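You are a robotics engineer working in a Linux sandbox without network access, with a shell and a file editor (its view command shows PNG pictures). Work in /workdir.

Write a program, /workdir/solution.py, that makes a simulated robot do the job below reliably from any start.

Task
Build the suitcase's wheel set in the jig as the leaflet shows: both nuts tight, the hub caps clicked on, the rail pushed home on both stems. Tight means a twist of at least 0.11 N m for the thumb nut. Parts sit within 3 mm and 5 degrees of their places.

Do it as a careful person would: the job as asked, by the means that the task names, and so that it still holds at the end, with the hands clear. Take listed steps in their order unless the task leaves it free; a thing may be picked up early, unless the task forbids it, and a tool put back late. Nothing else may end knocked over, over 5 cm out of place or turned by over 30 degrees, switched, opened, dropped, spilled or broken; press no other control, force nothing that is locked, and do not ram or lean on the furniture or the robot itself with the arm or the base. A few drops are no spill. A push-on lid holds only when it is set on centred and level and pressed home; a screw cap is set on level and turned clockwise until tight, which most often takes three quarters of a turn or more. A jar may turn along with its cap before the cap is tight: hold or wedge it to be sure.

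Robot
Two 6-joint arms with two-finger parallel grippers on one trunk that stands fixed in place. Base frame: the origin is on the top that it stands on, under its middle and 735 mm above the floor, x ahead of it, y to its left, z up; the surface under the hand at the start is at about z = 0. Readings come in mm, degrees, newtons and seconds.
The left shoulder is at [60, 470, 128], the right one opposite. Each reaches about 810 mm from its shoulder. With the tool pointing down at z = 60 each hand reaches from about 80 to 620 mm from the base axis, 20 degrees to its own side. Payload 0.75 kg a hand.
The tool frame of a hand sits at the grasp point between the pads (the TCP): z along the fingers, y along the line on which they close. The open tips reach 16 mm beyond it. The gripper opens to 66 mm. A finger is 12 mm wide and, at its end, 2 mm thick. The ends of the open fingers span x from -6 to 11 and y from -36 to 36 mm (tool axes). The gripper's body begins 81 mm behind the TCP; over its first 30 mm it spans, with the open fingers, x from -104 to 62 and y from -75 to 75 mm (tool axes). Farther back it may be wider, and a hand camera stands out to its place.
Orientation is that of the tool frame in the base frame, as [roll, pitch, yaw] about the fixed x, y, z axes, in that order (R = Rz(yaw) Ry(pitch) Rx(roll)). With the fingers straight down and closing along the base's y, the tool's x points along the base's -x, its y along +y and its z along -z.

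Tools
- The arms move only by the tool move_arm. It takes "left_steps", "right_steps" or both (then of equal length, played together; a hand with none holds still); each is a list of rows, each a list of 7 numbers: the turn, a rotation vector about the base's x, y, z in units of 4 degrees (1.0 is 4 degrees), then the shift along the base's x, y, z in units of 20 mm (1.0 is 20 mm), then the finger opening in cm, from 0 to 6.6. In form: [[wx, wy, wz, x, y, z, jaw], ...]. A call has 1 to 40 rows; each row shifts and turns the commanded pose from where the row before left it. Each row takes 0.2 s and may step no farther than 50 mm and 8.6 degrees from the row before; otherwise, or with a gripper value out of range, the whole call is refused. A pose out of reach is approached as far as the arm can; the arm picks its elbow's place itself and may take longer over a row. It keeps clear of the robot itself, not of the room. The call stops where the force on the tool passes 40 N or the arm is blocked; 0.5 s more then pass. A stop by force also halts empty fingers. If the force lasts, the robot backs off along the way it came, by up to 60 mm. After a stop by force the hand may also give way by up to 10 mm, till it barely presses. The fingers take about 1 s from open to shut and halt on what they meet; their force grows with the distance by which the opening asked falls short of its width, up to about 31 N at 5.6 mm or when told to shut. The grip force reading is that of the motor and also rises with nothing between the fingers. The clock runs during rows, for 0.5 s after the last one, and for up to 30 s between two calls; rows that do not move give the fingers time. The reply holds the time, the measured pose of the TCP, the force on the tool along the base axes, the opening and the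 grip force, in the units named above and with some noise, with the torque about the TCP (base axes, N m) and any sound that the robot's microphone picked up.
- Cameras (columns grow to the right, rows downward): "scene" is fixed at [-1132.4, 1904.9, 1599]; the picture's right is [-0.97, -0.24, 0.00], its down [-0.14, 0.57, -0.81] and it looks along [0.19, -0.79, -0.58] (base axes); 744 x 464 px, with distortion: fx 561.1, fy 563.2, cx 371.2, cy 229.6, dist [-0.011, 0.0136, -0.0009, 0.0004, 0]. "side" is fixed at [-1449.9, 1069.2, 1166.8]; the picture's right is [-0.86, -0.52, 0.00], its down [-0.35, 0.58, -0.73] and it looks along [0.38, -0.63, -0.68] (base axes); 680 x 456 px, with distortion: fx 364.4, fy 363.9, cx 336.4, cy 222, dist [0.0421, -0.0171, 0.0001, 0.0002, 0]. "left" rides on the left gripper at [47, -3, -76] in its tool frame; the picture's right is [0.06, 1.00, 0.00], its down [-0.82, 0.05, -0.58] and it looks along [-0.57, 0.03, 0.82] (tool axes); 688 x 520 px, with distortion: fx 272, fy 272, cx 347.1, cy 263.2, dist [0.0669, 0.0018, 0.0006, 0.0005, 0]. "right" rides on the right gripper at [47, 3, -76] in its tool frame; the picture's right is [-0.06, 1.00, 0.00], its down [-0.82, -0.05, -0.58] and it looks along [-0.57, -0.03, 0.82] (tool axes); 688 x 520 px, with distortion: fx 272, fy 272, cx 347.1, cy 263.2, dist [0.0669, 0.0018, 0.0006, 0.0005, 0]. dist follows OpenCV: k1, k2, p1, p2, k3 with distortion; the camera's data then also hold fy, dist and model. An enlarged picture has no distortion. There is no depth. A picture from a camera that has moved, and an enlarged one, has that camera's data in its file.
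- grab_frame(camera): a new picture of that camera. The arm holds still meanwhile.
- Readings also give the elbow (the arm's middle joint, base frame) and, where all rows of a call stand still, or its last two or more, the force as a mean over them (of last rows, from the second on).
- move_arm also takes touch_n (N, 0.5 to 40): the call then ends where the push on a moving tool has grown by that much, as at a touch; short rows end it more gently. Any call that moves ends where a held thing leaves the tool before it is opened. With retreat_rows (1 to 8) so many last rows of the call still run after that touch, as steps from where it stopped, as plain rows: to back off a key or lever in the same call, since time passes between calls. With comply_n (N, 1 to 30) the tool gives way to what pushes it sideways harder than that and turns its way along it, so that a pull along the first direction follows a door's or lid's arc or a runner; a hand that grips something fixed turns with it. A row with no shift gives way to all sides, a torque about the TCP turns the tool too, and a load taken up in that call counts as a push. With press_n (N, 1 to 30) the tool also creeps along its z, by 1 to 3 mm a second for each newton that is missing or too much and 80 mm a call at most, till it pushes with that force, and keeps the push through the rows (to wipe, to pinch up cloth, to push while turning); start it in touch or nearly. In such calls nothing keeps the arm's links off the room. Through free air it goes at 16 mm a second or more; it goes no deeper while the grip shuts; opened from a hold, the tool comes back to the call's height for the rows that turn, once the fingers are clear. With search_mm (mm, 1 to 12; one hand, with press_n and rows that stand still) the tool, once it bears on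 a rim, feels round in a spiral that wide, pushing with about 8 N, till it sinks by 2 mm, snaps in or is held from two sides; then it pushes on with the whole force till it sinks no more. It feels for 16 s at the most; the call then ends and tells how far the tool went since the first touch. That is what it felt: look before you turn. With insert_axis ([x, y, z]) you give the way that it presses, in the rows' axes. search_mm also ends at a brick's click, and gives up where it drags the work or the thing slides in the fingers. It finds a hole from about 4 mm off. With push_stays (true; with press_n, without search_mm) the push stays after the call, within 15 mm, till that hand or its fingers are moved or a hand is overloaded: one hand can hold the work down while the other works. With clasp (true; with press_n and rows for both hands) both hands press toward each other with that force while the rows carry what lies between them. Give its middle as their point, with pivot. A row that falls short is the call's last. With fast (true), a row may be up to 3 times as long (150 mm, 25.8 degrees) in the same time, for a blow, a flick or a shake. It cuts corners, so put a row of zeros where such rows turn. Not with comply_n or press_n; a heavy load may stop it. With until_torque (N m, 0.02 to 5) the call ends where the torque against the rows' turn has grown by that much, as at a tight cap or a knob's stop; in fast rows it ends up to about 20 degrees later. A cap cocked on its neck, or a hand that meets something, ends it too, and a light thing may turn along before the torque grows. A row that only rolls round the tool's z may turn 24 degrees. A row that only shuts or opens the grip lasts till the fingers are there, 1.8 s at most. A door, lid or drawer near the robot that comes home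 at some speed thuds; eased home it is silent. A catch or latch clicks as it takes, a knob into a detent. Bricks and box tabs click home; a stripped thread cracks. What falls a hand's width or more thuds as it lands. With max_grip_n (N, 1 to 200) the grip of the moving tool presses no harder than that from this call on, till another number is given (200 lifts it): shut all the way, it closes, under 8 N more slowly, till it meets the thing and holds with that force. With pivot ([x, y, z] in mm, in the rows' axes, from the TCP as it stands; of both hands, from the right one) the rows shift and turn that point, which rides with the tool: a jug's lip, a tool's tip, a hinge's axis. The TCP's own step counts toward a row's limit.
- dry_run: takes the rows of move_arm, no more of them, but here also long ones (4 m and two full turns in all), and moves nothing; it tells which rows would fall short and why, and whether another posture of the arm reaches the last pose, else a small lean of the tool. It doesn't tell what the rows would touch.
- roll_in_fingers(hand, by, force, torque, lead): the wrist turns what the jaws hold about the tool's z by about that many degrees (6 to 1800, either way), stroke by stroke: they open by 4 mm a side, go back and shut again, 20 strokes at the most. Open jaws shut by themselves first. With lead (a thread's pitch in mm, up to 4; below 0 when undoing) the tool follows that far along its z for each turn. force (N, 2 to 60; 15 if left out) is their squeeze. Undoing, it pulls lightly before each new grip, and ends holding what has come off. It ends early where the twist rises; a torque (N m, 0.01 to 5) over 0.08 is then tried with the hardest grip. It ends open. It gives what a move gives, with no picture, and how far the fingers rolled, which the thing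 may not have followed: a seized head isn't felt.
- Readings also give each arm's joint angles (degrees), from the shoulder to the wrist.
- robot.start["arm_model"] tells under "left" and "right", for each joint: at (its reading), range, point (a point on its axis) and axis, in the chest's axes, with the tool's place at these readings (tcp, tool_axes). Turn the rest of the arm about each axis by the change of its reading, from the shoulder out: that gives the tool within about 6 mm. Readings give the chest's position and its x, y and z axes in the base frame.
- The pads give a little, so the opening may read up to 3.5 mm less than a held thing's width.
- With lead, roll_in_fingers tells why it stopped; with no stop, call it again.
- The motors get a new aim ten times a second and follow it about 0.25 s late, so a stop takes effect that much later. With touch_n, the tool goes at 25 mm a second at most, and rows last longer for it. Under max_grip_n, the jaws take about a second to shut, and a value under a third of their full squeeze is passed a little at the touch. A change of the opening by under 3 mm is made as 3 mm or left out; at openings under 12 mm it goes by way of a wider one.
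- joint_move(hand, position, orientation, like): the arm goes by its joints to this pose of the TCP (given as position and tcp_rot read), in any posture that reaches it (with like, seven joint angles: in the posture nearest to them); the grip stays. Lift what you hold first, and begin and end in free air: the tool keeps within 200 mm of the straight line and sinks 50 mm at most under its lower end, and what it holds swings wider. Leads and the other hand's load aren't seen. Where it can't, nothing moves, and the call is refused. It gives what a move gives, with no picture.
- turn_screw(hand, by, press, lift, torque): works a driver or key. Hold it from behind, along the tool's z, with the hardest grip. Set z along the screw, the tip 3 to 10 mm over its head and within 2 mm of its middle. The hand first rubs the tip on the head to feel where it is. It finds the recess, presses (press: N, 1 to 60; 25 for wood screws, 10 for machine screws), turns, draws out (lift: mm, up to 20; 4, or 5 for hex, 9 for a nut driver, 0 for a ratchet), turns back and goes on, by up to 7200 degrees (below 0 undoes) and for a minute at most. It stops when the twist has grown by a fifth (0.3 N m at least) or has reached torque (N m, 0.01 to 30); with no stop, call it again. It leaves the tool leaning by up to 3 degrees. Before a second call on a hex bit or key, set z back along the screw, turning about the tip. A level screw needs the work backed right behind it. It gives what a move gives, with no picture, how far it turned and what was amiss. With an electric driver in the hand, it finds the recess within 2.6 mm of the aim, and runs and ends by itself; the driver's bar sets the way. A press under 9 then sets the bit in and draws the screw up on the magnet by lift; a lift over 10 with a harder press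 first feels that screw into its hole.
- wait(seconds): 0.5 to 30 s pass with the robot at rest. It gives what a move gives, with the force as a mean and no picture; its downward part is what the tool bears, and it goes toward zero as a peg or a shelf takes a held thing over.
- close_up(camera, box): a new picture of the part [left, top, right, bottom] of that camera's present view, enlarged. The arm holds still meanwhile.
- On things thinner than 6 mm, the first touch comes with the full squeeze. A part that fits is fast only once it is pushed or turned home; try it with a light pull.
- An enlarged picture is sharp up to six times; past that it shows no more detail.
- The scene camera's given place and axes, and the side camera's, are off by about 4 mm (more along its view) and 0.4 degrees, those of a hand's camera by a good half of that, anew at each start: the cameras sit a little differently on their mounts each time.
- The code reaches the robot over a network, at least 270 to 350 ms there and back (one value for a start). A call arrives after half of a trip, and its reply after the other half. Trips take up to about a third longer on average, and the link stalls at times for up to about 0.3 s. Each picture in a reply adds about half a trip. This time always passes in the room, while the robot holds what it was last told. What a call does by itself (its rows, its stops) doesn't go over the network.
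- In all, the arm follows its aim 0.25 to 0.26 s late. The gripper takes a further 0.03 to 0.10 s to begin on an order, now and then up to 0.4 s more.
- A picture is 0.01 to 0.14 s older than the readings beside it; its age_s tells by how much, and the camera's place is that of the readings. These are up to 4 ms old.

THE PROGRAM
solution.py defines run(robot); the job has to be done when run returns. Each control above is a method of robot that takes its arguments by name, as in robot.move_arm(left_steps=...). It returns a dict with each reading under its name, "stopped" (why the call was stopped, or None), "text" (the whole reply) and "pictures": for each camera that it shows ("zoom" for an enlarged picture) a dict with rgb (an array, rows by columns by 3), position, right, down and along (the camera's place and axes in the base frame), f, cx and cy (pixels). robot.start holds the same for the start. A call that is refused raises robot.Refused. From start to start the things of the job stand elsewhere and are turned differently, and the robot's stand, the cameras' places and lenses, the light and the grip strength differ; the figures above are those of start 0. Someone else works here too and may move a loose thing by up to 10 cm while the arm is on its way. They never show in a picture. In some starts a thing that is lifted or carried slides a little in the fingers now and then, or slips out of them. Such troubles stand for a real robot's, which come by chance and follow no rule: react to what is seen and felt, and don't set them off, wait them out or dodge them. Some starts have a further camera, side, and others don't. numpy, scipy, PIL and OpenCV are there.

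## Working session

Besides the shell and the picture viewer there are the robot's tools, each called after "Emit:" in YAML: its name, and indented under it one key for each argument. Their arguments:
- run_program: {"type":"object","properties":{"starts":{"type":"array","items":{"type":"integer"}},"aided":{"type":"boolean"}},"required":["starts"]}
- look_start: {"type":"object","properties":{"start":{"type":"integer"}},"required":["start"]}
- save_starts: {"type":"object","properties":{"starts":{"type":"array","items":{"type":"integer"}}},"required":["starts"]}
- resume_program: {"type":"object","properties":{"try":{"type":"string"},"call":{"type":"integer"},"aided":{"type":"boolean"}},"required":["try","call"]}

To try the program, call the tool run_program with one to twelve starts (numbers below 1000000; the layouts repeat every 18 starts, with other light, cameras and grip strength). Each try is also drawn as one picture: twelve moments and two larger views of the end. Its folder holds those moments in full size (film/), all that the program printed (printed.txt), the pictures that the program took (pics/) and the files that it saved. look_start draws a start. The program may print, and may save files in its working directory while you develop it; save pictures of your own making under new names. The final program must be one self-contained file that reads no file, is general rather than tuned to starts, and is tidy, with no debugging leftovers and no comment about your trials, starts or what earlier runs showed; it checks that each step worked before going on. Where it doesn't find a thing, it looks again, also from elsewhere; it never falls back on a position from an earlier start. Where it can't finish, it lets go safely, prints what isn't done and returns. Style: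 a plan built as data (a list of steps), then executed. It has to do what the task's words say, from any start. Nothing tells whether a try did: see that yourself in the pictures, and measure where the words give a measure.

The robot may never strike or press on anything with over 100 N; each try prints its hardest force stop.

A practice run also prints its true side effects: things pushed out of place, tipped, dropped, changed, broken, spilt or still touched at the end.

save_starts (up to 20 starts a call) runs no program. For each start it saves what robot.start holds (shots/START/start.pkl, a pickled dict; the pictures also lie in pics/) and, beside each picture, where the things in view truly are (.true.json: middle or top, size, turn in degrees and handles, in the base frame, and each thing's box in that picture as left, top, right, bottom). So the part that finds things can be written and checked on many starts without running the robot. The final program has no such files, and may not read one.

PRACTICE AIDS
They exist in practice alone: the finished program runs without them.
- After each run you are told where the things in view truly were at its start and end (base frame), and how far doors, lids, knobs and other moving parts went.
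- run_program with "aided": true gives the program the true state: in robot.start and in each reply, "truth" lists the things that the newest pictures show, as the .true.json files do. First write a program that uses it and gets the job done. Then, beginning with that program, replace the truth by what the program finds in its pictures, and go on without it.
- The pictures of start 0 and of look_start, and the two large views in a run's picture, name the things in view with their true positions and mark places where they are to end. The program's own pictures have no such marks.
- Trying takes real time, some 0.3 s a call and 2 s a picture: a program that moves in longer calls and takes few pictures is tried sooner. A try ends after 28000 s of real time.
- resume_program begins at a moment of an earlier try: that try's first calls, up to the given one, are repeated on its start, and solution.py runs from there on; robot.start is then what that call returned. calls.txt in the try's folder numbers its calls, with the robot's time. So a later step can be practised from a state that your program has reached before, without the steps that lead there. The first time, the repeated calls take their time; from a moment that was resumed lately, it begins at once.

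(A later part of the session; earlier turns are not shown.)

```bash
cd /workdir && wc -l m/*.py && cat mk.py && cat m/c_arm.py
```

```text
   98 m/a_kin.py
  271 m/b_vis.py
  302 m/c_arm.py
  189 m/d_world.py
  368 m/e_job.py
  336 m/f_build.py
   82 m/z_dev.py
 1646 total
import sys
s=''.join(open(f'm/{f}.py').read() for f in ('a_kin','b_vis','c_arm','d_world','e_job','f_build'))
if 'final' not in sys.argv:
    cfg={k:(int(v) if v.isdigit() else v) for k,v in (a.split('=') for a in sys.argv[1:])}
    s+=open('m/z_dev.py').read().replace('@CFG@',repr(cfg))
    if 'exp' in cfg: s+='\n'+open(cfg['exp']).read()
open('solution.py','w').write(s); compile(s,'solution.py','exec')
# ---------------------------------------------------------------- the arms

CAMERA_PLACES = {"left": np.array([47.0, -2.8, -75.8]), "right": np.array([47.0, 2.8, -75.8])}
CAMERA_AXES = {side: Rotation.from_euler("xyz", [-35.1, 0, turn], degrees=True).as_matrix()
               for side, turn in (("left", 86.56), ("right", 93.44))}
FULL_OPENING = 66.0
SHOULDER_STIFFNESS, ELBOW_STIFFNESS, ELBOW_FRICTION = 3000.0, 5000.0, 3000.0  # N mm a degree, and N mm


class Setback(Exception):
    """Something went wrong that another try may put right."""


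class Impasse(Exception):
    """The job cannot go on."""


class Arm:
    """One soft arm, driven in true poses.

    A joint truly stands at its reading plus a constant offset, and trails its command by a lag
    that depends on the way it last turned. Every command is sent ahead by that lag.
    """

    def __init__(self, robot, side):
        self.robot, self.side = robot, side
        self.errors = np.zeros(13)  # six joint offsets, the camera's shift and tilt on its mount, the arm's tilt
        self.mount = CAMERA_PLACES[side]
        self.skew = (np.zeros(3), np.eye(3))  # how the pictures' data differ from the readings
        self.lags = {1: np.array([0.15, -0.25, 0.1, 0.2, 0.3, 0.1]),
                     -1: np.array([-0.15, -2.15, -1.0, -0.2, -0.25, -0.2])}
        self.cast = np.zeros(2)
        self.opening, self.hold, self.snapped = FULL_OPENING, None, False
        self.read(robot.start)
        self.forget()

    def read(self, reply):
        self.reply = reply
        axes = Rotation.from_euler("xyz", reply[self.side + "_tcp_rot"], degrees=True).as_matrix()
        self.reading = (np.array(reply[self.side + "_position"], float), axes)
        self.joints = inverse(self.side, *self.reading)
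        self.gap = reply[self.side + "_finger_gap"]
        self.snapped |= "heard: snap" in reply.get("text", "")

    def tool_at(self, joints, errors=None):
        """The true place and axes of the tool at these readings."""
        errors = self.errors if errors is None else errors
        point, axes = forward(self.side, joints + errors[:6])
        tilt, shoulder = rotation([*errors[11:], 0]), SHOULDERS[self.side]
        return shoulder + (point - shoulder) @ tilt.T, tilt @ axes

    def pose_at(self, joints):
        return pose_of(*self.tool_at(joints), joints[0] - joints[5])

    @property
    def pose(self):
        return self.pose_at(self.joints)

    def joints_for(self, pose):
        tilt, shoulder = rotation([*self.errors[11:], 0]), SHOULDERS[self.side]
        return inverse(self.side, shoulder + (pose[:3] - shoulder) @ tilt, tilt.T @ axes_of(pose)) - self.errors[:6]

    def reaches(self, pose, elbow=24):
        q = self.joints_for(pose)
        within = np.all(q > JOINT_LIMITS[0]) and np.all(q < JOINT_LIMITS[1])
        return bool(within and q[2] > elbow and abs(q[0] - pose[3]) < JOINT_LIMITS[1, 5])

    def bearing_to(self, point):
        return heading(np.asarray(point)[:2] - SHOULDERS[self.side][:2])

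    def lag(self, joints, ways):
        """The lag of joints that turn these ways; the shoulder sags the more the farther it reaches."""
        reach = apart(forward(self.side, joints)[0], SHOULDERS[self.side])
        return np.where(ways > 0, self.lags[1], self.lags[-1]) - [0, 0.0025 * (reach - 400), 0, 0, 0, 0]

    def rows(self, commands, longest=49.0, widest=8.5):
        """Rows that lead from the present command through these."""
        rows, (point, axes) = [], forward(self.side, self.sent)
        for command in commands:
            new_point, new_axes = forward(self.side, command)
            shift = new_point - point
            turn = Rotation.from_matrix(new_axes @ axes.T).as_rotvec(degrees=True)
            n = int(max(np.linalg.norm(shift) / longest, np.linalg.norm(turn) / widest)) + 1
            rows += [[*(turn / n / 4).tolist(), *(shift / n / 20).tolist(), self.opening / 10]] * n
            point, axes = new_point, new_axes
        return rows

    def send(self, commands, **options):
        """Play joint commands."""
        rows = self.rows(np.array(commands) + self.push)
        for first in range(0, len(rows), 40):
            self.read(self.robot.move_arm(**{self.side + "_steps": rows[first:first + 40]}, **options))
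            if self.reply["stopped"] or "out of reach" in self.reply["text"]:
                self.forget()
                if "until_torque" in options and "torque" in str(self.reply["stopped"]):
                    return
                raise Setback(f"the {self.side} arm stopped short: {self.reply['stopped'] or 'out of reach'}")
        self.command, self.sent = commands[-1].copy(), commands[-1] + self.push
        self.played += len(rows)

    def forget(self):
        """The command is no longer known: take it to be the reading until the next restart."""
        self.command, self.sent, self.goal = self.joints.copy(), self.joints.copy(), self.pose
        self.ways, self.push, self.played = np.zeros(6), np.zeros(6), np.inf

    def restart(self, pose):
        """Go to a nearby pose in free air by an absolute command, which undoes the drift of the rows played."""
        goal = self.joints_for(pose)
        ways = np.where(goal > self.joints, 1, -1)
        command = goal + self.lag(goal, ways)
        point, axes = forward(self.side, command)
        try:
            self.read(self.robot.joint_move(
                hand=self.side, position=point.tolist(), like=list(self.reply[self.side + "_joint angles"]),
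                orientation=Rotation.from_matrix(axes).as_euler("xyz", degrees=True).tolist()))
        except self.robot.Refused:
            return
        self.command, self.sent, self.goal = command, command, pose
        self.ways, self.push, self.played = ways, np.zeros(6), 0

    def move(self, *poses, step=40.0, onward=False, rest=0, **options):
        """Follow straight lines, from where the hand is or, to keep up a push, onward from its last goal."""
        path, self.push = [self.goal if onward else self.pose], np.zeros(6)
        for pose in poses:
            change = pose - path[-1]
            n = int(max(np.linalg.norm(change[:3]) / step, np.linalg.norm(change[3:]) / min(8, step))) + 1
            path += [path[-1] + change * k / n for k in range(1, n + 1)]
        path.insert(-1, 0.25 * path[-2] + 0.75 * path[-1])
        expected, commands = self.joints_for(path[0]), [self.command]
        for pose in path[1:]:
            goal = self.joints_for(pose)
            turning = abs(goal - expected) > 0.1
            ways = np.where(turning, np.sign(goal - expected), self.ways)
            if np.any((ways != self.ways)[1:3]):
                commands.append(np.where(ways != self.ways, expected + 0.8 * self.lag(goal, ways), commands[-1]))
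            commands.append(np.where(turning, goal + self.lag(goal, ways), commands[-1]))
            expected, self.ways = np.where(turning, goal, expected), ways
        self.goal = path[-1]
        self.send(commands[1:] + commands[-1:] * rest, **options)

    def glide(self, *poses, step=40.0):
        """Move through free air, and learn from it how far the shoulder and the elbow trail just here."""
        self.move(*poses, step=step, rest=1)
        misses = np.clip(self.command - self.joints - self.lag(self.joints, self.ways), -0.8, 0.8) * abs(self.ways)
        for way, lag in self.lags.items():
            lag[1:3] += (np.where(self.ways == way, 0.5, 0.25) * misses)[1:3]

    def permits(self, *poses):
        """Whether the robot's own body leaves room for these poses."""
        path = [a + (b - a) * k / 3 for a, b in zip((self.pose, *poses), poses) for k in (1, 2, 3)]
        rows = self.rows([self.joints_for(pose) for pose in path], 500, 120)
        return "short by" not in self.robot.dry_run(**{self.side + "_steps": rows})["text"]

    def relax(self):
        """Stop pushing: put every command in the middle of its joint's play."""
        self.ways, self.push, self.goal = np.zeros(6), np.zeros(6), self.pose
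        self.send([self.joints + (self.lag(self.joints, np.ones(6)) + self.lag(self.joints, -np.ones(6))) / 2])

    def press(self, force=0.0, dip=0.0):
        """Bear down with about this force, or dip by this much if nothing is in the way.

        Only the shoulder and the elbow are wound up, so a blocked hand stays upright and in its place.
        """
        reach = apart(self.pose, SHOULDERS[self.side])
        overhang = reach - UPPER_ARM * np.sin(np.radians(self.joints[1] + ELBOW_OFFSET))
        push = np.array([0, force * reach / SHOULDER_STIFFNESS + np.degrees(dip / reach),
                         max(force * overhang - ELBOW_FRICTION, 0) / ELBOW_STIFFNESS, 0, 0, 0])
        change, self.push = push - self.push, push
        self.send([self.command - change * share for share in (0.75, 0.5, 0.25, 0, 0, 0)])

    def bear_down(self, force):
        """Press with this force, and keep it up while the work gives."""
        start = self.pose[2]
        for share in (0.5, 1, 1):
            self.press(share * force, dip=start - self.pose[2])

    def stir(self, radius, laps=3):
        """Swing the tool's tip out and back in a spiral, with the wrist."""
        phases = np.linspace(0, 1, 12 * laps + 1)
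        swing = np.degrees(radius / HAND) * np.sin(np.pi * phases) ** 0.5
        turns = np.zeros((len(phases), 6))
        turns[:, 3], turns[:, 4] = swing * np.cos(2 * np.pi * laps * phases), swing * np.sin(2 * np.pi * laps * phases)
        self.send(self.command + turns)

    def twist(self, angle, pace=3.0, **options):
        """Roll the tool clockwise, by so much a row."""
        rolls = np.linspace(0, angle, int(abs(angle) / pace) + 2)[1:]
        self.goal, self.ways[5] = self.goal - [0, 0, 0, angle, 0, 0], np.sign(angle)
        self.send([self.command + roll * np.eye(6)[5] for roll in rolls], **options)

    def carried(self, point, joints=None):
        """Where a point of the tool frame is."""
        tcp, axes = self.tool_at(self.joints if joints is None else joints)
        return tcp + axes @ point

    def approach(self, pose, point, lift, within=0.5):
        """Set a point of the tool down where it is in this pose.

        The hand stops a little short, the wrist, which has the finest steps, takes aim,
        and the shoulder alone lowers it the rest of the way.
        """
        target, raised = pose[:3] + axes_of(pose) @ point, self.joints_for(pose)
        raised[1] -= np.degrees(lift / apart(pose, SHOULDERS[self.side]))
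        self.glide(self.pose_at(raised), step=10)
        for attempt in range(8):
            here = self.carried(point)
            rates = np.column_stack([self.carried(point, self.joints + 0.1 * np.eye(6)[j]) - here for j in (1, 3, 4)]) * 10
            turns = np.linalg.solve(rates, target - here)
            astray = abs(turns) * np.linalg.norm(rates, axis=0) > within + 0.03 * attempt
            if attempt == 7 or not astray[1:].any():
                break
            command = self.command.copy()
            for j, turn in zip(np.array([3, 4])[astray[1:]], turns[1:][astray[1:]]):
                way = self.ways[j] = np.sign(turn)
                command[j] = way * max(way * (self.joints[j] + turn + self.lags[way][j]), way * command[j] + 0.15)
            self.send([command] * 2)
        reached, command = self.joints.copy(), self.command.copy()
        reached[1] += turns[0]
        command[1], self.ways[1] = (reached + self.lag(reached, np.ones(6)))[1], 1
        self.goal = self.pose_at(reached)
        self.send([self.command + (command - self.command) * k / 3 for k in (1, 2, 3)])

    def grip(self, opening, **options):
        self.opening = min(opening, FULL_OPENING)
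        self.send([self.command] * 2, **options)
        return self.gap

    def cameras(self, joints, errors):
        """The true place and axes of the hand's camera."""
        point, axes = self.tool_at(joints, errors)
        return point + axes @ (self.mount + errors[6:9]), axes @ rotation([*errors[9:11], 0]) @ CAMERA_AXES[self.side]

    def joints_in(self, picture):
        """The joint readings at the moment of a picture, from the camera's data."""
        u, _, v = np.linalg.svd(camera_axes(picture))
        axes = self.skew[1].T @ u @ v @ CAMERA_AXES[self.side].T
        return inverse(self.side, picture["position"] - self.skew[0] - axes @ self.mount, axes)

    def view_of(self, picture):
        return View(picture, self.cast, *self.cameras(self.joints_in(picture), self.errors))

    def picture(self):
        return self.robot.grab_frame(camera=self.side)["pictures"][self.side]

    def look(self, picture=None):
        picture = picture or self.picture()
        self.joints = self.joints_in(picture)
        return self.view_of(picture)

    def look_closely(self, point, radius):
        """An enlarged view of a level circle."""
        whole = View(self.robot.start["pictures"][self.side], self.cast, *self.cameras(self.joints, self.errors))
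        pixels = whole.project(point + radius * unit(np.arange(0, 360, 30)))
        size = np.array(whole.rgb.shape[1::-1]) - 2
        half = size / 2 * np.clip(np.max(np.ptp(pixels, axis=0) / size), 0.17, 1)
        middle = np.clip((pixels.min(0) + pixels.max(0)) / 2, half, size - half)
        box = np.concatenate([middle - half, middle + half]).round().astype(int).tolist()
        return self.look(self.robot.close_up(camera=self.side, box=box)["pictures"]["zoom"])

    def calibrate(self, shots):
        """Find the errors that make the landmarks in all (reading, picture) pairs fall together."""
        pictures = [picture for _, picture in shots]
        self.cast = colour_cast(pictures)
        turns = [camera_axes(p) @ (axes @ CAMERA_AXES[self.side]).T for (_, axes), p in shots]
        shifts = least_squares(lambda s: np.ravel([point + s[:3] + axes @ s[3:] - p["position"] for (point, axes), p in shots]),
                               np.append(np.zeros(3), self.mount), loss="soft_l1", f_scale=0.2).x
        self.mount, self.skew = shifts[3:], (shifts[:3], Rotation.from_matrix(turns).mean().as_matrix())
        joints = np.array([self.joints_in(p) for p in pictures])
        doubt = np.array([1, 1, 1, 3, 3, 3, 3, 3, 3, 0.25, 0.25, 0.6, 0.6])
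        for gates in ((45, 30, 20, 12, 6), (6, 3, 2)):
            marks = []
            for shot, picture in enumerate(pictures):
                plan = Plan.below(self.view_of(picture))
                marks += [(shot, k, fit.centre[2], *(fit.centre - plan.view.place) @ plan.view.axes)
                          for k, kind in enumerate(LANDMARKS) for fit in detect(plan, kind)]
            shot, kind, z, *rays = np.array(marks).reshape(-1, 6).T
            shot, rays = shot.astype(int), np.transpose(rays)
            ranges = np.linalg.norm(rays, axis=1)

            def landmarks(errors):
                places, axes = self.cameras(joints, errors)
                ways = np.einsum("nij,nj->ni", axes[shot], rays)
                return (places[shot] + ways * ((z - places[shot, 2]) / ways[:, 2])[:, None])[:, :2]

            def misfit(errors):
                points = landmarks(errors)
                return np.concatenate([((points[i] - points[j]) * weights).ravel(), 0.1 * errors / doubt])

            for gate in gates:
                points = landmarks(self.errors)
                close = (apart(points[:, None], points[None]) < gate) & (kind[:, None] == kind)
                i, j = np.nonzero(np.triu(close, 1))
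                weights = (300 / np.hypot(ranges[i], ranges[j]) / np.sqrt(close.sum(1)[i]))[:, None]
                self.errors = least_squares(misfit, self.errors, loss="soft_l1", f_scale=gate / 20).x
        paired = np.union1d(i, j)
        return kind[paired], landmarks(self.errors)[paired], np.median(abs(misfit(self.errors)))


def camera_axes(picture):
    return np.column_stack([picture[key] for key in ("right", "down", "along")])
```

```bash
cd /workdir && cat m/e_job.py
```

```text
# ---------------------------------------------------------------- moving parts about

SURVEY = {
    "left": [(260, 220, 250, -15, 0, 20), (210, 230, 250, -15, -10, 20), (240, 20, 250, 15, -10, 20),
             (310, 100, 250, 30, -10, 20), (370, 120, 250, 0, -10, 20), (410, 120, 250, 0, -20, 20),
             (470, 130, 250, 60, -20, -10), (350, 80, 150, 10, 0, -20), (260, 60, 140, 30, 15, 0),
             (200, 40, 130, -10, -15, -10), (240, 0, 150, -60, 0, 15), (330, 20, 150, -110, -15, 0),
             (330, 60, 130, -150, 0, -10)],
    "right": [(330, -430, 250, 15, -20, 20), (310, -430, 250, 0, -10, 20), (100, -250, 250, -15, 10, 10),
              (150, -200, 250, 15, -10, 20), (220, -90, 250, 15, 10, 20), (310, -90, 250, 135, -20, -20),
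              (250, -200, 250, 105, -20, 0), (100, -330, 250, 105, -20, -10), (330, -420, 250, 105, -20, -20),
              (460, -310, 250, 120, -20, -20), (470, -180, 250, 120, -20, -20), (380, -130, 150, 120, -10, -15),
              (260, -120, 150, 90, 15, 0), (330, -60, 130, 10, 10, -15), (420, -240, 140, 60, 0, -20),
              (260, -240, 140, -30, 20, 20), (400, -340, 150, -60, -20, 0), (300, -330, 160, -100, 0, 15),
              (400, -280, 120, 0, 0, 0), (400, -110, 120, 0, 0, 0), (330, -220, 260, 0, -20, -20), (250, -20, 110, 60, 0, 0)]}
PARKING = {"left": make_pose((280, 380, 300), -20), "right": make_pose((300, -420, 230), 10)}


@dataclass
class Hold:
    """A thing in a hand."""
    thing: Thing
    foot: np.ndarray  # in the tool frame
    yaw: float  # the thing's turn less the tool's
    pitch: float  # the tool's lean about its y at which the thing is level

    def pose_for(self, foot, yaw):
        """The pose, at this turn of the tool, that puts the thing's foot there."""
        pose = make_pose(foot, yaw, self.pitch * unit(yaw - 90)[:2])
        pose[:3] -= axes_of(pose) @ self.foot
        return pose


class Handler:
    """Finds loose parts, takes them and carries them, with one arm at a time."""

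    def __init__(self, robot):
        self.robot = robot
        self.arms = {side: Arm(robot, side) for side in ("left", "right")}
        self.arm = self.busy = self.arms["right"]

    def note(self, *words):
        pass

    # -- getting about

    def high(self, arm, pose, z=TRAVEL):
        """This pose at travelling height, drawn in toward the shoulder as far as need be."""
        pose = at_height(pose, max(z, pose[2]))
        while arm.joints_for(pose)[2] < 28:
            pose[:3] -= 4 * unit(arm.bearing_to(pose))
        return pose

    def rise(self, arm):
        here = arm.pose
        if here[2] < TRAVEL - 10:
            clear = here + [*(-min(HOVER, TRAVEL - here[2]) * axes_of(here)[:, 2]), 0, 0, 0]
            arm.move(self.high(arm, clear, 0), self.high(arm, clear), step=25)
        if arm.played > 40:
            arm.restart(self.high(arm, arm.pose + [0, 0, 5, 0, 0, 0]))

    def use(self, arm):
        """Get the other arm out of the way."""
        if arm is not self.busy:
            self.park(self.busy)
        self.busy = arm

    def travel(self, arm, pose):
        """Go to a pose over the top of everything."""
        self.use(arm)
        if apart(arm.pose, pose) > 12 or abs(arm.pose[3] - pose[3]) > 12 or arm.played == np.inf:
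            self.rise(arm)
            arm.glide(self.high(arm, pose), pose)
        else:
            arm.glide(pose, step=25)

    def park(self, arm):
        self.rise(arm)
        parking = PARKING[arm.side]
        over = self.high(arm, (arm.pose + parking) / 2, parking[2])
        arm.move(self.high(arm, arm.pose, 220), over, parking)

    # -- the survey

    def survey(self):
        pictures, marks = {}, {}
        for side, arm in self.arms.items():
            arm.restart(self.high(arm, arm.pose, 300))
        for side, arm in self.arms.items():
            shots = []
            for pose in SURVEY[side]:
                self.travel(arm, np.array(pose, float))
                shots.append((arm.reading, arm.picture()))
            *marks[side], misfit = arm.calibrate(shots)
            pictures[side] = [picture for _, picture in shots]
            self.note("calibrated", side, len(marks[side][0]), misfit, arm.errors)
        self.align_arms(marks)

        def plans(*sides):
            return (Plan.below(self.arms[side].view_of(picture)) for side in sides for picture in pictures[side])

        jig = find_jig([fit for plan in plans("right") for fit in detect(plan, SCREW)])
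        if jig is None:
            raise Setback("the jig was not found")
        self.middle, self.yaw = jig
        self.stations = self.middle * [1, 1, 0] + POCKET_PLACES @ about(2, self.yaw).T
        self.bench = Bench(plans("right", "left"))
        self.bench.things += [Thing(STACK, station.copy()) for station in self.stations]
        self.note("jig", self.middle, self.yaw, [(t.kind.name, *t.foot[:2].round().tolist()) for t in self.bench.things])

    def align_arms(self, marks):
        """Turn each arm's world about its shoulder until the landmarks that both saw fall together."""
        def swung(side, angle):
            shoulder = SHOULDERS[side][:2]
            return (marks[side][1] - shoulder) @ about(2, angle)[:2, :2].T + shoulder

        angles = np.zeros(2)
        for gate in (40, 15, 5):
            near = apart(swung("left", angles[0])[:, None], swung("right", angles[1])[None]) < gate
            i, j = np.nonzero(near & (marks["left"][0][:, None] == marks["right"][0]))
            angles = least_squares(lambda a: np.append(swung("left", a[0])[i] - swung("right", a[1])[j], 0.3 * a),
                                   angles, loss="soft_l1").x
        self.arms["left"].errors[0] += angles[0]
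        self.arms["right"].errors[0] += angles[1]
        self.note("aligned", angles, len(i))

    # -- finding loose parts

    def level(self, point):
        """The height of what a part at this place stands on."""
        local = (point - self.middle) @ about(2, self.yaw)
        return BOARD_TOP if np.all(abs(local[:2]) < BOARD_HALF) else 0.0

    def sight(self, plan, thing):
        """Update a loose thing from a plan; how far it has moved, or None if it does not show."""
        kind, others = thing.kind, self.bench.others(thing, -1 if thing.foot[2] in (0, BOARD_TOP) else 8)
        fits = [fit for level in {0, BOARD_TOP, thing.foot[2]} for fit in detect(plan, kind, level)
                if level == (thing.foot[2] if apart(fit.centre, thing.foot) < 8 else self.level(fit.centre))
                and all(apart(fit.centre, t.foot) > 15 for t in others if (kind, t.kind) != (WHEEL, BEARING))]
        if not fits:
            return None
        fit = min(fits, key=lambda f: apart(f.centre, thing.foot))
        moved = apart(fit.centre, thing.foot)
        thing.foot, thing.yaw = np.append(fit.centre[:2], round(fit.centre[2] - kind.face, 3)), fit.yaw
        self.note("sight", kind.name, thing.foot, moved, fit.growth, fit.share)
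        return moved

    def search(self, thing):
        """Look for a thing from all round its last place, then from the survey's poses; how far it has moved."""
        near = [(arm, make_pose([*thing.foot[:2], 175] + 60 * unit(arm.bearing_to(thing.foot) + turn), arm.bearing_to(thing.foot) + turn))
                for turn in (0, 100, -100, 160) for arm in [self.busy]]
        near = [(arm, pose) for arm, pose in near if arm.reaches(pose, 28) and self.roomy(arm, pose)]
        far = sorted(((self.arms[side], np.array(pose, float)) for side in SURVEY for pose in SURVEY[side]),
                     key=lambda look: apart(look[1][:3] + look[1][2] * axes_of(look[1])[:, 2], thing.foot) + 120 * (look[0] is not self.busy))
        for arm, pose in near + far:
            arm.opening = 0 if arm.hold else FULL_OPENING
            self.travel(arm, pose)
            moved = self.sight(Plan.below(arm.look()), thing)
            if moved is not None:
                return moved
        raise Impasse(f"the {thing.kind.name} cannot be found")

    def roomy(self, arm, pose):
        """Whether the hand is well clear of the robot and of all that stands on the table."""
        hand = pose[:3] + hand_points(FULL_OPENING) @ axes_of(pose).T
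        return min(apart(pose, (0, 0)), apart(pose, SHOULDERS[arm.side])) > 200 and self.bench.room(hand).min() > 10

    def still_there(self, arm, thing):
        """Look at a thing from where the hand is; if it has gone, find it again."""
        here, yaw, view = arm.pose, thing.yaw, arm.look()
        moved = self.sight(Plan.around(view, thing.foot, 160, thing.foot[2] + thing.kind.face), thing)
        if moved is None:
            moved = self.search(thing)
            if moved > 3 or thing.kind is RAIL:
                return False
            self.travel(arm, here)
        if thing.kind is RAIL:
            return moved < 15 and self.trace_rail(view, thing)
        return moved < 10 and (thing.kind is not LEG or abs(wrap(thing.yaw - yaw)) < 8)

    def over_rail(self, arm, rail):
        """Go where the camera looks straight down on the rail's middle, with the rail across the picture."""
        bearing = arm.bearing_to(rail.foot)
        yaws = bearing + wrap(rail.yaw + np.array([90, -90]) - bearing)
        poses = [make_pose(rail.foot + 47 * unit(yaw) + [0, 0, 180], yaw) for yaw in sorted(yaws, key=lambda yaw: abs(yaw - bearing))]
        self.travel(arm, next((pose for pose in poses if arm.reaches(pose)), self.high(arm, poses[0])))

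    def trace_rail(self, view, rail):
        for span in (9.0, 3.0):
            fit = view.fit(RAIL.outline, RAIL.colour, rail.foot + [0, 0, RAIL.face], rail.yaw, span)
            self.note("rail", fit and (fit.centre, fit.yaw, fit.growth, fit.share, fit.contrast))
            if fit is None:
                return False
            rail.foot[:2], rail.yaw = fit.centre[:2], fit.yaw
        return fit.share > 0.5

    def next_loose(self, kind):
        loose = [t for t in self.bench.things if t.kind is kind]
        if not loose:
            loose = [Thing(kind, self.middle.copy())]
            self.search(loose[0])
            self.bench.put(loose[0])
        return loose[0]

    # -- taking and leaving them

    def choose_grasp(self, thing, upright):
        arms = [self.arm] if upright else self.arms.values()
        options = sorted((grasp[0] + (0.5 if arm is not self.busy else 0), arm.side, *grasp[1:])
                         for arm in arms for grasp in grasps(self.bench, arm, thing, upright))
        for cost, side, *grasp in options[:70]:
            arm, pose = self.arms[side], grasp_pose(thing, *grasp)
            if upright and cost > 6:
                break
            cramped = min(apart(pose, (0, 0)), apart(pose, SHOULDERS[side])) < 240
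            if cramped:
                self.use(arm)
            if not cramped or arm.permits(self.high(arm, arm.pose), self.high(arm, hover_over(pose)), hover_over(pose), pose):
                self.note("grasp", thing.kind.name, side, cost, np.array(grasp))
                return arm, grasp
        return None, None

    def pick(self, thing, upright=True):
        """Take a thing and tell with which arm; None if there is no grasp, or no upright one for the right hand."""
        for _ in range(4):
            arm, grasp = self.choose_grasp(thing, upright)
            if arm is None:
                return None
            yaw, arm.opening = thing.yaw, FULL_OPENING
            thing.missed += (tuple(grasp),)
            if thing.kind is RAIL:
                self.over_rail(arm, thing)
            else:
                self.travel(arm, hover_over(grasp_pose(thing, *grasp)))
            if self.still_there(arm, thing):
                if thing.kind in (LEG, RAIL):
                    grasp[0] += wrap(thing.yaw - yaw, 180)
                if thing.kind is RAIL:
                    self.travel(arm, hover_over(grasp_pose(thing, *grasp)))
                self.close_on(arm, thing, grasp_pose(thing, *grasp))
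                thing.missed = ()
                return arm
            thing.missed = ()
        raise Setback(f"the {thing.kind.name} keeps moving")

    def close_on(self, arm, thing, pose):
        kind = thing.kind
        arm.opening = opening_for(kind)
        above = pose - np.append(max(kind.height - kind.tips + 8, 14) * axes_of(pose)[:, 2], [0, 0, 0])
        for _ in range(3):
            arm.glide(above, step=20)
            if apart(arm.pose, above) < 2.5:
                break
        arm.approach(pose, TIP, 5)
        if arm.pose[2] - pose[2] > 1.5:
            arm.press(dip=arm.pose[2] - pose[2])
        self.note("at grasp", arm.pose - pose)
        if arm.pose[2] - pose[2] > 3.5:
            raise Setback(f"the fingers did not get down round the {kind.name}")
        arm.grip(0)
        self.note("gap", arm.gap, arm.pose - pose)
        if not kind.fits(arm.gap):
            raise Setback(f"the {kind.name} is not in the fingers")
        axes = axes_of(arm.pose)
        foot = (thing.foot - arm.pose[:3]) @ axes
        arm.hold = Hold(thing, foot * [1, 0, 1], thing.yaw - arm.pose[3], np.degrees(np.arcsin(-axes[2, 0])))
        self.bench.strike(thing)
        self.check_hold(arm)

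    def check_hold(self, arm):
        """Measure where the thing sits in the fingers."""
        hold, kind = arm.hold, arm.hold.thing.kind
        if not kind.fits(arm.gap):
            raise Setback(f"the {kind.name} has slipped out")
        fit = kind is not RAIL and self.measure(arm, kind, arm.carried(hold.foot), arm.pose[3] + hold.yaw)
        if fit:
            bore = self.view.bore(LEG_BORE, fit.centre + [0, 0, LEG.face], 4.0) if kind is LEG else None
            if bore is not None:
                self.note("bore", bore - fit.centre)
                fit.centre[:2] = bore[:2]
            hold.foot = (fit.centre - arm.pose[:3]) @ axes_of(arm.pose)
            hold.yaw = fit.yaw - arm.pose[3]

    def measure(self, arm, kind, foot, yaw=0.0, span=3.0):
        """Fit a part's outline in an enlarged view, near this place of its foot; None if it does not show."""
        face = foot + [0, 0, kind.face]
        self.view = arm.look_closely(face, np.linalg.norm(kind.outline.points, axis=1).max() + 10)
        fit = self.view.fit(kind.outline, kind.colour, face, yaw, span)
        self.note("measure", kind.name, "z", foot[2], fit and (fit.centre - face, fit.yaw - yaw, fit.growth, fit.share, fit.contrast))
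        if fit and fit.share > 0.33:
            fit.centre[2] = foot[2]
            return fit

    def let_go(self, arm, level, spare=12.0):
        thing = arm.hold.thing
        thing.foot, thing.yaw = np.append(arm.carried(arm.hold.foot)[:2], level), arm.pose[3] + arm.hold.yaw
        arm.relax()
        arm.grip(thing.kind.width + spare)
        arm.hold = None
        self.bench.put(thing)
        return thing

    def set_down(self, arm):
        """Put a held thing on a free spot where the right hand can work on it upright."""
        hold, thing, options = arm.hold, arm.hold.thing, []
        spots = np.moveaxis(np.mgrid[120:520:12, -500:110:12, :1], 0, -1).reshape(-1, 3).astype(float)
        room, reach = self.bench.room(spots + [0, 0, 2]), apart(spots, SHOULDERS["right"])
        fine = (room > (WHEEL if thing.kind is BEARING else thing.kind).width / 2 + 8) & (reach > 260) & (reach < 530) & (apart(spots, (0, 0)) > 170)
        costs = apart(spots, arm.pose) / 300 - np.minimum(room, 60) / 15
        for spot, cost in sorted(zip(spots[fine].tolist(), costs[fine]), key=lambda option: option[1]):
            for turn in (0, -25, 25, -50, 50, -90, 90, -140, 140):
                yaw = arm.bearing_to(spot) + turn + (180 if hold.pitch < -3 else 0)
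                pose = hold.pose_for(spot, arm.bearing_to(spot) + wrap(yaw - arm.bearing_to(spot)))
                if arm.reaches(pose, 32) and arm.reaches(hover_over(pose), 28):
                    middles, radii = Thing(thing.kind, np.array(spot), yaw + hold.yaw).discs()
                    hand = pose[:3] + hand_points(opening_for(thing.kind)) @ axes_of(pose).T
                    tight = max(0, 14 - (self.bench.room(middles) - radii).min()) + max(0, 8 - self.bench.room(hand).min())
                    options.append((cost + tight + abs(turn) / 100, spot, pose.tolist()))
            if len(options) > 150:
                break
        if not options:
            raise Setback("there is no free spot")
        cost, spot, pose = min(options)
        pose = np.array(pose)
        self.note("set down", spot, cost, pose)
        self.travel(arm, hover_over(pose))
        arm.move(pose + [0, 0, 10, 0, 0, 0], step=12)
        arm.move(pose - [0, 0, 1.5, 0, 0, 0], step=5)
        self.let_go(arm, 0.0)

    def bring_in(self, thing):
        """Ferry a thing to where the right hand can work on it upright."""
        arm = self.pick(thing, upright=False)
        if arm is None:
            raise Setback(f"the {thing.kind.name} is out of reach")
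        self.set_down(arm)

    def fetch(self, thing):
        """Take a thing upright in the right hand."""
        for _ in range(3):
            if self.pick(thing):
                return self.arm.hold
            self.bring_in(thing)
        raise Setback(f"the {thing.kind.name} cannot be taken")

    def recover(self):
        """Empty the working hand and lift it clear; what has slipped out of it is looked for where it fell."""
        arm = self.busy
        if arm.hold:
            thing = arm.hold.thing
            if thing.kind.fits(arm.grip(0)):
                self.set_down(arm)
            else:
                thing.foot, arm.hold = np.append(arm.pose[:2], self.level(arm.pose[:3])), None
                self.bench.put(thing)
        arm.grip(max(arm.gap + 12, 30), max_grip_n=200)
        self.rise(arm)

    def withdraw(self):
        """Leave the bench with both hands empty and clear."""
        for _ in range(3):
            try:
                self.recover()
                return self.park(self.busy)
            except (Setback, self.robot.Refused):
                self.busy.forget()
```

```bash
cd /workdir && cat m/f_build.py
```

```text
# ---------------------------------------------------------------- building

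AXLE_FOOT = 12.0  # heights of each part's foot in the finished set
AXLE_TIP = AXLE_FOOT + AXLE.height
LOWER_WHEEL, LEG_SEAT, UPPER_WHEEL, WASHER_SEAT, NUT_SEAT, CAP_SEAT = 20.0, 33.0, 46.0, 59.0, 63.5, 63.0
RAIL_HOME = np.array([-62.0, -11.5, BOARD_TOP])  # from midway between the axles, in the jig's axes
STEM_LENGTH = 26.0
STROKE = 310.0  # how far the wrist turns a nut at a time
TIGHT = 0.18  # N m at the wrist: the nut's twist, the wrist's friction and a margin


class Job(Handler):
    """The steps of the build, all done with the right hand."""

    def attempt(self, action, arguments, tries=6):
        for count in range(tries):
            try:
                if count:
                    self.recover()
                return action(self, *arguments)
            except (Setback, self.robot.Refused) as setback:
                self.note("SETBACK", setback)
                trouble = setback
        raise Impasse(trouble)

    # -- fitting a held part

    def height(self):
        return self.arm.carried(self.arm.hold.foot)[2]

    def engage(self, place, rim, yaws, stir=0.0):
        """Set the held thing on a rim, trying each turn of the tool, until it goes a little way in."""
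        arm, hold, kind = self.arm, self.arm.hold, self.arm.hold.thing.kind
        for attempt, yaw in enumerate(yaws):
            target = np.array([*place[:2], rim - 0.5]) + (attempt > 1 and not stir) * unit(180 + 100 * (attempt - 2))
            self.travel(arm, hold.pose_for([*target[:2], rim + 20], yaw))
            self.check_hold(arm)
            if kind is LEG:
                yaw += wrap(self.yaw - hold.yaw - yaw)
            arm.approach(hold.pose_for(target, yaw), hold.foot, 5)
            self.note("engaged", arm.carried(hold.foot) - target)
            arm.press(dip=5)
            self.note("dipped", arm.carried(hold.foot) - target)
            if stir and self.height() > rim - 2.5:
                arm.stir(stir)
                self.note("stirred", arm.carried(hold.foot) - target)
            if kind is BEARING and self.height() > rim - 2.5:
                arm.bear_down(10)
                self.note("borne", arm.carried(hold.foot) - target)
            if kind is NUT and self.height() > rim - 2.5:
                arm.twist(180, 8.4)
                self.note("screwed", arm.carried(hold.foot) - target)
                if self.height() > rim - 2:
                    arm.twist(-240, 8.4)
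                else:
                    return
            if kind is AXLE:
                for angle in (11, -22, 11):
                    if self.height() > rim - 4.5:
                        arm.press(dip=8)
                        arm.twist(angle)
                        self.note("twisted", arm.carried(hold.foot) - target)
            if self.height() < rim - (4.5 if kind is AXLE else 2.5):
                return
            arm.relax()
            arm.move(hold.pose_for([*target[:2], rim + 20], yaw), step=8)
        raise Setback(f"the {kind.name} does not go in")

    def sink(self, foot, force=0.0):
        """Go straight on down to this height of the foot and bear on it; how much too high the foot stays."""
        arm = self.arm
        arm.move(at_height(arm.goal, foot - (axes_of(arm.goal) @ arm.hold.foot)[2]), step=5, onward=True)
        if force:
            arm.press(force)
        self.note("sunk", foot, "excess", self.height() - foot, "off", (arm.pose - arm.goal)[[0, 1, 3, 4, 5]], np.round(arm.reply["right_contact_force"]))
        return self.height() - foot

    def press_on(self, top, *forces, until=lambda: False):
        """Press on a point with the fingertips."""
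        arm, pose = self.arm, make_pose(top + TIP, self.arm.pose[3])
        arm.opening = 12.0
        self.travel(arm, pose + [0, 0, 12, 0, 0, 0])
        arm.approach(pose, TIP, 5)
        for force in forces:
            if not until():
                arm.bear_down(force)
                self.note("pressed", force, arm.pose - pose, np.round(arm.reply["right_contact_force"]))
        arm.relax()
        arm.move(arm.pose + [0, 0, 12, 0, 0, 0], step=8)

    # -- checking a fitted part

    def inspect(self, kind, station, seat):
        """Where a part's foot is at a station, from two views; None if it does not show there."""
        arm, expected = self.arm, at_height(self.stations[station], seat)
        above = make_pose((*expected[:2], max(seat + kind.face + 30, AXLE_TIP + FINGERTIP + 14)), arm.pose[3])
        if apart(arm.pose, above) < 12:
            arm.move(at_height(arm.pose, above[2]), step=15)
        else:
            self.travel(arm, above)
        arm.opening, system, sums = FULL_OPENING, np.zeros((3, 3)), np.zeros(3)
        for shift in (-10, 38):
            arm.move(above + [*shift * unit(above[3]), 0, 0, 0], step=25, rest=2)
            fit = self.measure(arm, kind, expected, self.yaw, 4.0)
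            if fit is None or kind is BEARING and fit.contrast < 15:
                return None
            eye = self.view.place - [0, 0, kind.face]
            ray = (fit.centre - eye) / np.linalg.norm(fit.centre - eye)
            across = np.eye(3) - np.outer(ray, ray)
            system, sums = system + across, sums + across @ eye
        foot = np.linalg.solve(system, sums)
        self.note("inspect", kind.name, foot - expected, fit.yaw - self.yaw)
        return foot

    def confirm(self, thing, station, seat, seen_by=None, slack=3.5):
        """See that a part sits on its seat, and take it off the list of loose things."""
        foot = self.inspect(seen_by or thing.kind, station, seat)
        if foot is None:
            raise Setback(f"the {thing.kind.name} is not in its place")
        if foot[2] - seat > slack:
            thing.foot = foot
            raise Setback(f"the {thing.kind.name} is not down on its seat")
        self.bench.strike(thing)
        return foot

    # -- the steps

    def seat_axle(self, station):
        self.fetch(self.next_loose(AXLE))
        self.engage(self.stations[station], BOARD_TOP, self.yaw + np.array([0, 30, 15, 45, 0, 30, 15, 45]), stir=3)
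        self.sink(AXLE_FOOT, 4)
        self.stations[station, :2] = self.confirm(self.let_go(self.arm, AXLE_FOOT), station, AXLE_FOOT)[:2]

    def slide_on(self, kind, station, seat):
        """Slide a wheel, a leg or a washer down an axle."""
        arm, hold = self.arm, self.fetch(self.next_loose(kind))
        yaw = 40 + wrap(self.yaw - hold.yaw - 40) if kind is LEG else self.yaw
        self.engage(self.stations[station], AXLE_TIP, [yaw] * 6)
        for foot in np.append(np.arange(AXLE_TIP - 12, seat + 6, -14), seat + 1):
            if self.sink(foot) > 4:
                arm.stir(2, 2)
        if self.height() > seat + 8:
            raise Setback(f"the {kind.name} sticks on the axle")
        thing = self.let_go(arm, seat)
        if kind is LEG:
            return self.confirm(thing, station, seat, slack=14)
        if kind is WASHER:
            if self.inspect(BEARING, station, UPPER_WHEEL) is not None:
                raise Setback("the washer does not cover the bearing")
            return self.bench.strike(thing)
        foot = self.confirm(thing, station, seat, BEARING)
        if apart(foot, self.stations[station]) < 2:
            self.stations[station, :2] += 0.5 * (foot - self.stations[station])[:2]

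    def start_bearing(self, wheel):
        """Take a bearing and push it a little way into a wheel that lies on the table."""
        arm = self.arm
        if self.choose_grasp(wheel, True)[0] is None:
            self.bring_in(wheel)
        hold = self.fetch(self.next_loose(BEARING))
        for _ in range(3):
            grasp = self.choose_grasp(wheel, True)[1]
            if grasp is None:
                break
            self.travel(arm, self.high(arm, hold.pose_for(wheel.foot + 35 * unit(grasp[0]) + [0, 0, 60], grasp[0]), 0))
            if self.still_there(arm, wheel):
                self.engage(wheel.foot, wheel.foot[2] + WHEEL.height, [grasp[0]] * 4, stir=1.5)
                self.sink(wheel.foot[2] + 7, 8)
                bearing = self.let_go(arm, wheel.foot[2], spare=4.0)
                arm.move(arm.pose + [0, 0, 14, 0, 0, 0], step=8)
                return bearing
        raise Setback("the wheel has been moved")

    def press_bearing(self):
        """Press a bearing home in a wheel."""
        arm, wheel = self.arm, self.next_loose(WHEEL)
        bearing = None if wheel.fitted else self.start_bearing(wheel)
        for _ in range(5):
            arm.opening = FULL_OPENING
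            self.travel(arm, make_pose(wheel.foot + [0, 0, 50], arm.pose[3]))
            hub = self.measure(arm, WHEEL, wheel.foot, span=4.0)
            if hub is None or hub.share < 0.6:
                self.search(wheel)
                continue
            wheel.foot, proud = hub.centre, self.pride(hub.centre)
            wheel.fitted = proud is not None
            if not wheel.fitted:
                raise Setback("the bearing is not in the wheel")
            if bearing:
                self.bench.strike(bearing)
            if proud < 1.2:
                return
            self.press_on(wheel.foot + [0, 0, BEARING.height + proud], 22)
        raise Setback("the bearing does not go home")

    def pride(self, foot):
        """How far the bearing stands too high in the wheel that was just measured; None if there is none."""
        fits = [self.view.fit(BEARING.outline, BEARING.colour, foot + [0, 0, BEARING.face + rise], 0.0, 2.0) for rise in (0, 4, 8)]
        fits = [fit for fit in fits if fit and fit.share > 0.5 and fit.contrast > 15]
        if not fits:
            return None
        best = max(fits, key=lambda fit: fit.share * fit.contrast)
        ray = best.centre - self.view.place
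        top = self.view.place + ray * ((foot - self.view.place)[:2] @ ray[:2]) / (ray[:2] @ ray[:2])
        self.note("pride", top - foot - [0, 0, BEARING.face], best.growth, best.share, best.contrast)
        return top[2] - foot[2] - BEARING.face

    def screw_nut(self, station):
        """Set a nut on its thread and turn it, stroke by stroke, until it holds the twist."""
        arm, place, nut = self.arm, self.stations[station], self.next_loose(NUT)
        start = make_pose((*place[:2], NUT_SEAT + 4 + FINGERTIP), arm.bearing_to(place) + STROKE / 2)
        if apart(nut.foot, place) > 6:
            self.fetch(nut)
            self.engage(place, AXLE_TIP + 0.5, [start[3] - 60] * 6)
            self.sink(AXLE_TIP - 4)
            arm.twist(arm.pose[3] - start[3] + STROKE, 8.4)
            self.let_go(arm, NUT_SEAT + 3)
        else:
            arm.opening = opening_for(NUT)
            self.travel(arm, start + [0, 0, 20, 0, 0, 0])
        for _ in range(14):
            arm.twist(arm.pose[3] - start[3], 8.4)
            for _ in range(3):
                if np.linalg.norm(arm.pose[:3] - start[:3]) > 1.8:
                    arm.approach(start, TIP, 2, 0.8)
            if not NUT.fits(arm.grip(0, max_grip_n=20)):
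                self.recover()
                self.search(nut)
                raise Setback("the nut is not on its thread")
            arm.twist(STROKE, 8.4, until_torque=0.1)
            self.note("stroke", arm.pose - start, arm.gap, arm.reply["right_wrist_torque"][2])
            tight = arm.reply["stopped"] and self.holds_twist()
            arm.relax()
            arm.grip(opening_for(NUT), max_grip_n=200)
            if tight:
                return self.confirm(nut, station, NUT_SEAT, slack=2.5)
        raise Setback("the nut does not get tight")

    def holds_twist(self):
        """Creep on clockwise; whether the twist rises to that of a tight nut."""
        arm, twists = self.arm, []
        while arm.joints[5] < STROKE / 2 + 6 and len(twists) < 14:
            arm.twist(3, 1.5)
            twists.append(arm.reply["right_wrist_torque"][2])
            if len(twists) >= 3 and not 0.07 < np.mean(twists[-3:]) < TIGHT:
                break
        self.note("creep", np.array(twists))
        return len(twists) >= 3 and np.mean(twists[-3:]) >= TIGHT

    def click_cap(self, station):
        """Set a cap on a nut and press on it until it snaps."""
        arm, place, cap = self.arm, self.stations[station], self.next_loose(CAP)
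        if apart(cap.foot, place) > 6:
            self.fetch(cap)
            arm.snapped = False
            self.engage(place, NUT_SEAT + NUT.height, [self.yaw] * 4, stir=1.5)
            self.sink(CAP_SEAT + 2, 3)
            self.let_go(arm, CAP_SEAT + 3)
            arm.move(arm.pose + [0, 0, 22, 0, 0, 0], step=10)
        self.press_on(at_height(place, CAP_SEAT + CAP.height + 3), 10, 17, 23, until=lambda: arm.snapped)
        if arm.snapped:
            return self.bench.strike(cap)
        if self.inspect(CAP, station, CAP_SEAT) is None:
            self.search(cap)
        self.confirm(cap, station, CAP_SEAT, slack=1.5)

    def rail_place(self, short, aside=0.0):
        """The rail's foot when it stands this far short of home."""
        return self.stations.mean(0) + about(2, self.yaw) @ (RAIL_HOME + [-short, aside, 0])

    def rail_error(self, foot):
        return (foot - self.rail_place(0)) @ about(2, self.yaw)

    def stand_rail(self):
        """Stand the rail on the board behind the stems."""
        arm = self.arm
        hold = arm.hold or self.fetch(self.next_loose(RAIL))
        bearing = arm.bearing_to(self.middle)
        pose = hold.pose_for(self.rail_place(STEM_LENGTH + 10), bearing + wrap(self.yaw + 90 - hold.yaw - bearing, 180))
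        self.travel(arm, hover_over(pose))
        arm.glide(pose + [0, 0, 15, 0, 0, 0], step=20)
        arm.approach(pose - [0, 0, 0.5, 0, 0, 0], hold.foot, 5)
        self.let_go(arm, BOARD_TOP)

    def push_rail(self):
        """Slide the rail over the board, onto both stems and up against their collars."""
        arm, rail = self.arm, self.next_loose(RAIL)
        hold = self.fetch(rail)
        error = self.rail_error(rail.foot)
        if not -60 < error[0] < 6 or abs(error[1]) > 12 or abs(wrap(rail.yaw - self.yaw - 90, 180)) > 10:
            self.stand_rail()
            raise Setback("the rail was not behind the stems")
        yaw = arm.pose[3] + wrap(self.yaw + 90 - rail.yaw, 180)
        for aside in (0, 0, 1.5, -1.5, 3, -3):
            if self.rail_error(arm.carried(hold.foot))[0] < 5 - STEM_LENGTH:
                for short in (STEM_LENGTH + 7, STEM_LENGTH + 2, STEM_LENGTH - 10):
                    arm.move(hold.pose_for(self.rail_place(short, aside), yaw), step=2, onward=short < STEM_LENGTH + 7, rest=2)
                    self.note("push", short, self.rail_error(arm.carried(hold.foot)), arm.pose[3:], np.round(arm.reply["right_contact_force"]))
        if self.rail_error(arm.carried(hold.foot))[0] > 5 - STEM_LENGTH:
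            arm.move(hold.pose_for(self.rail_place(-13), yaw), step=2, onward=True, rest=3)
            self.note("pushed", self.rail_error(arm.carried(hold.foot)), arm.pose[3:], np.round(arm.reply["right_contact_force"]))
        self.let_go(arm, BOARD_TOP)
        self.over_rail(arm, rail)
        if not self.trace_rail(arm.look(), rail):
            raise Setback("the rail does not show")
        ends = [self.rail_error(rail.foot + end * unit(rail.yaw))[0] for end in (-75, 75)]
        self.note("rail ends", ends, self.rail_error(rail.foot))
        if min(ends) < -2.2:
            raise Setback("the rail is not home")


BOTH = (0, 1)
PLAN = [("survey the bench", Job.survey, ())]
PLAN += [(f"axle {n + 1} in its pocket", Job.seat_axle, (n,)) for n in BOTH]
for n in BOTH:
    PLAN += [(f"lower bearing {n + 1}", Job.press_bearing, ()), (f"lower wheel {n + 1}", Job.slide_on, (WHEEL, n, LOWER_WHEEL))]
PLAN += [(f"leg {n + 1}", Job.slide_on, (LEG, n, LEG_SEAT)) for n in BOTH]
for n in BOTH:
    PLAN += [(f"upper bearing {n + 1}", Job.press_bearing, ()), (f"upper wheel {n + 1}", Job.slide_on, (WHEEL, n, UPPER_WHEEL))]
PLAN += [(f"washer {n + 1}", Job.slide_on, (WASHER, n, WASHER_SEAT)) for n in BOTH]
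PLAN += [(f"thumb nut {n + 1}", Job.screw_nut, (n,)) for n in BOTH]
PLAN += [(f"hub cap {n + 1}", Job.click_cap, (n,)) for n in BOTH]
PLAN += [("rail behind the stems", Job.stand_rail, ()), ("rail home", Job.push_rail, ())]


def run(robot):
    job = Job(robot)
    for done, (_, action, arguments) in enumerate(PLAN):
        try:
            job.attempt(action, arguments)
        except Impasse as trouble:
            print(f"Stopped: {trouble}. Not done: {', '.join(step[0] for step in PLAN[done:])}.")
            break
    else:
        print("The wheel set is built.")
    job.withdraw()
```

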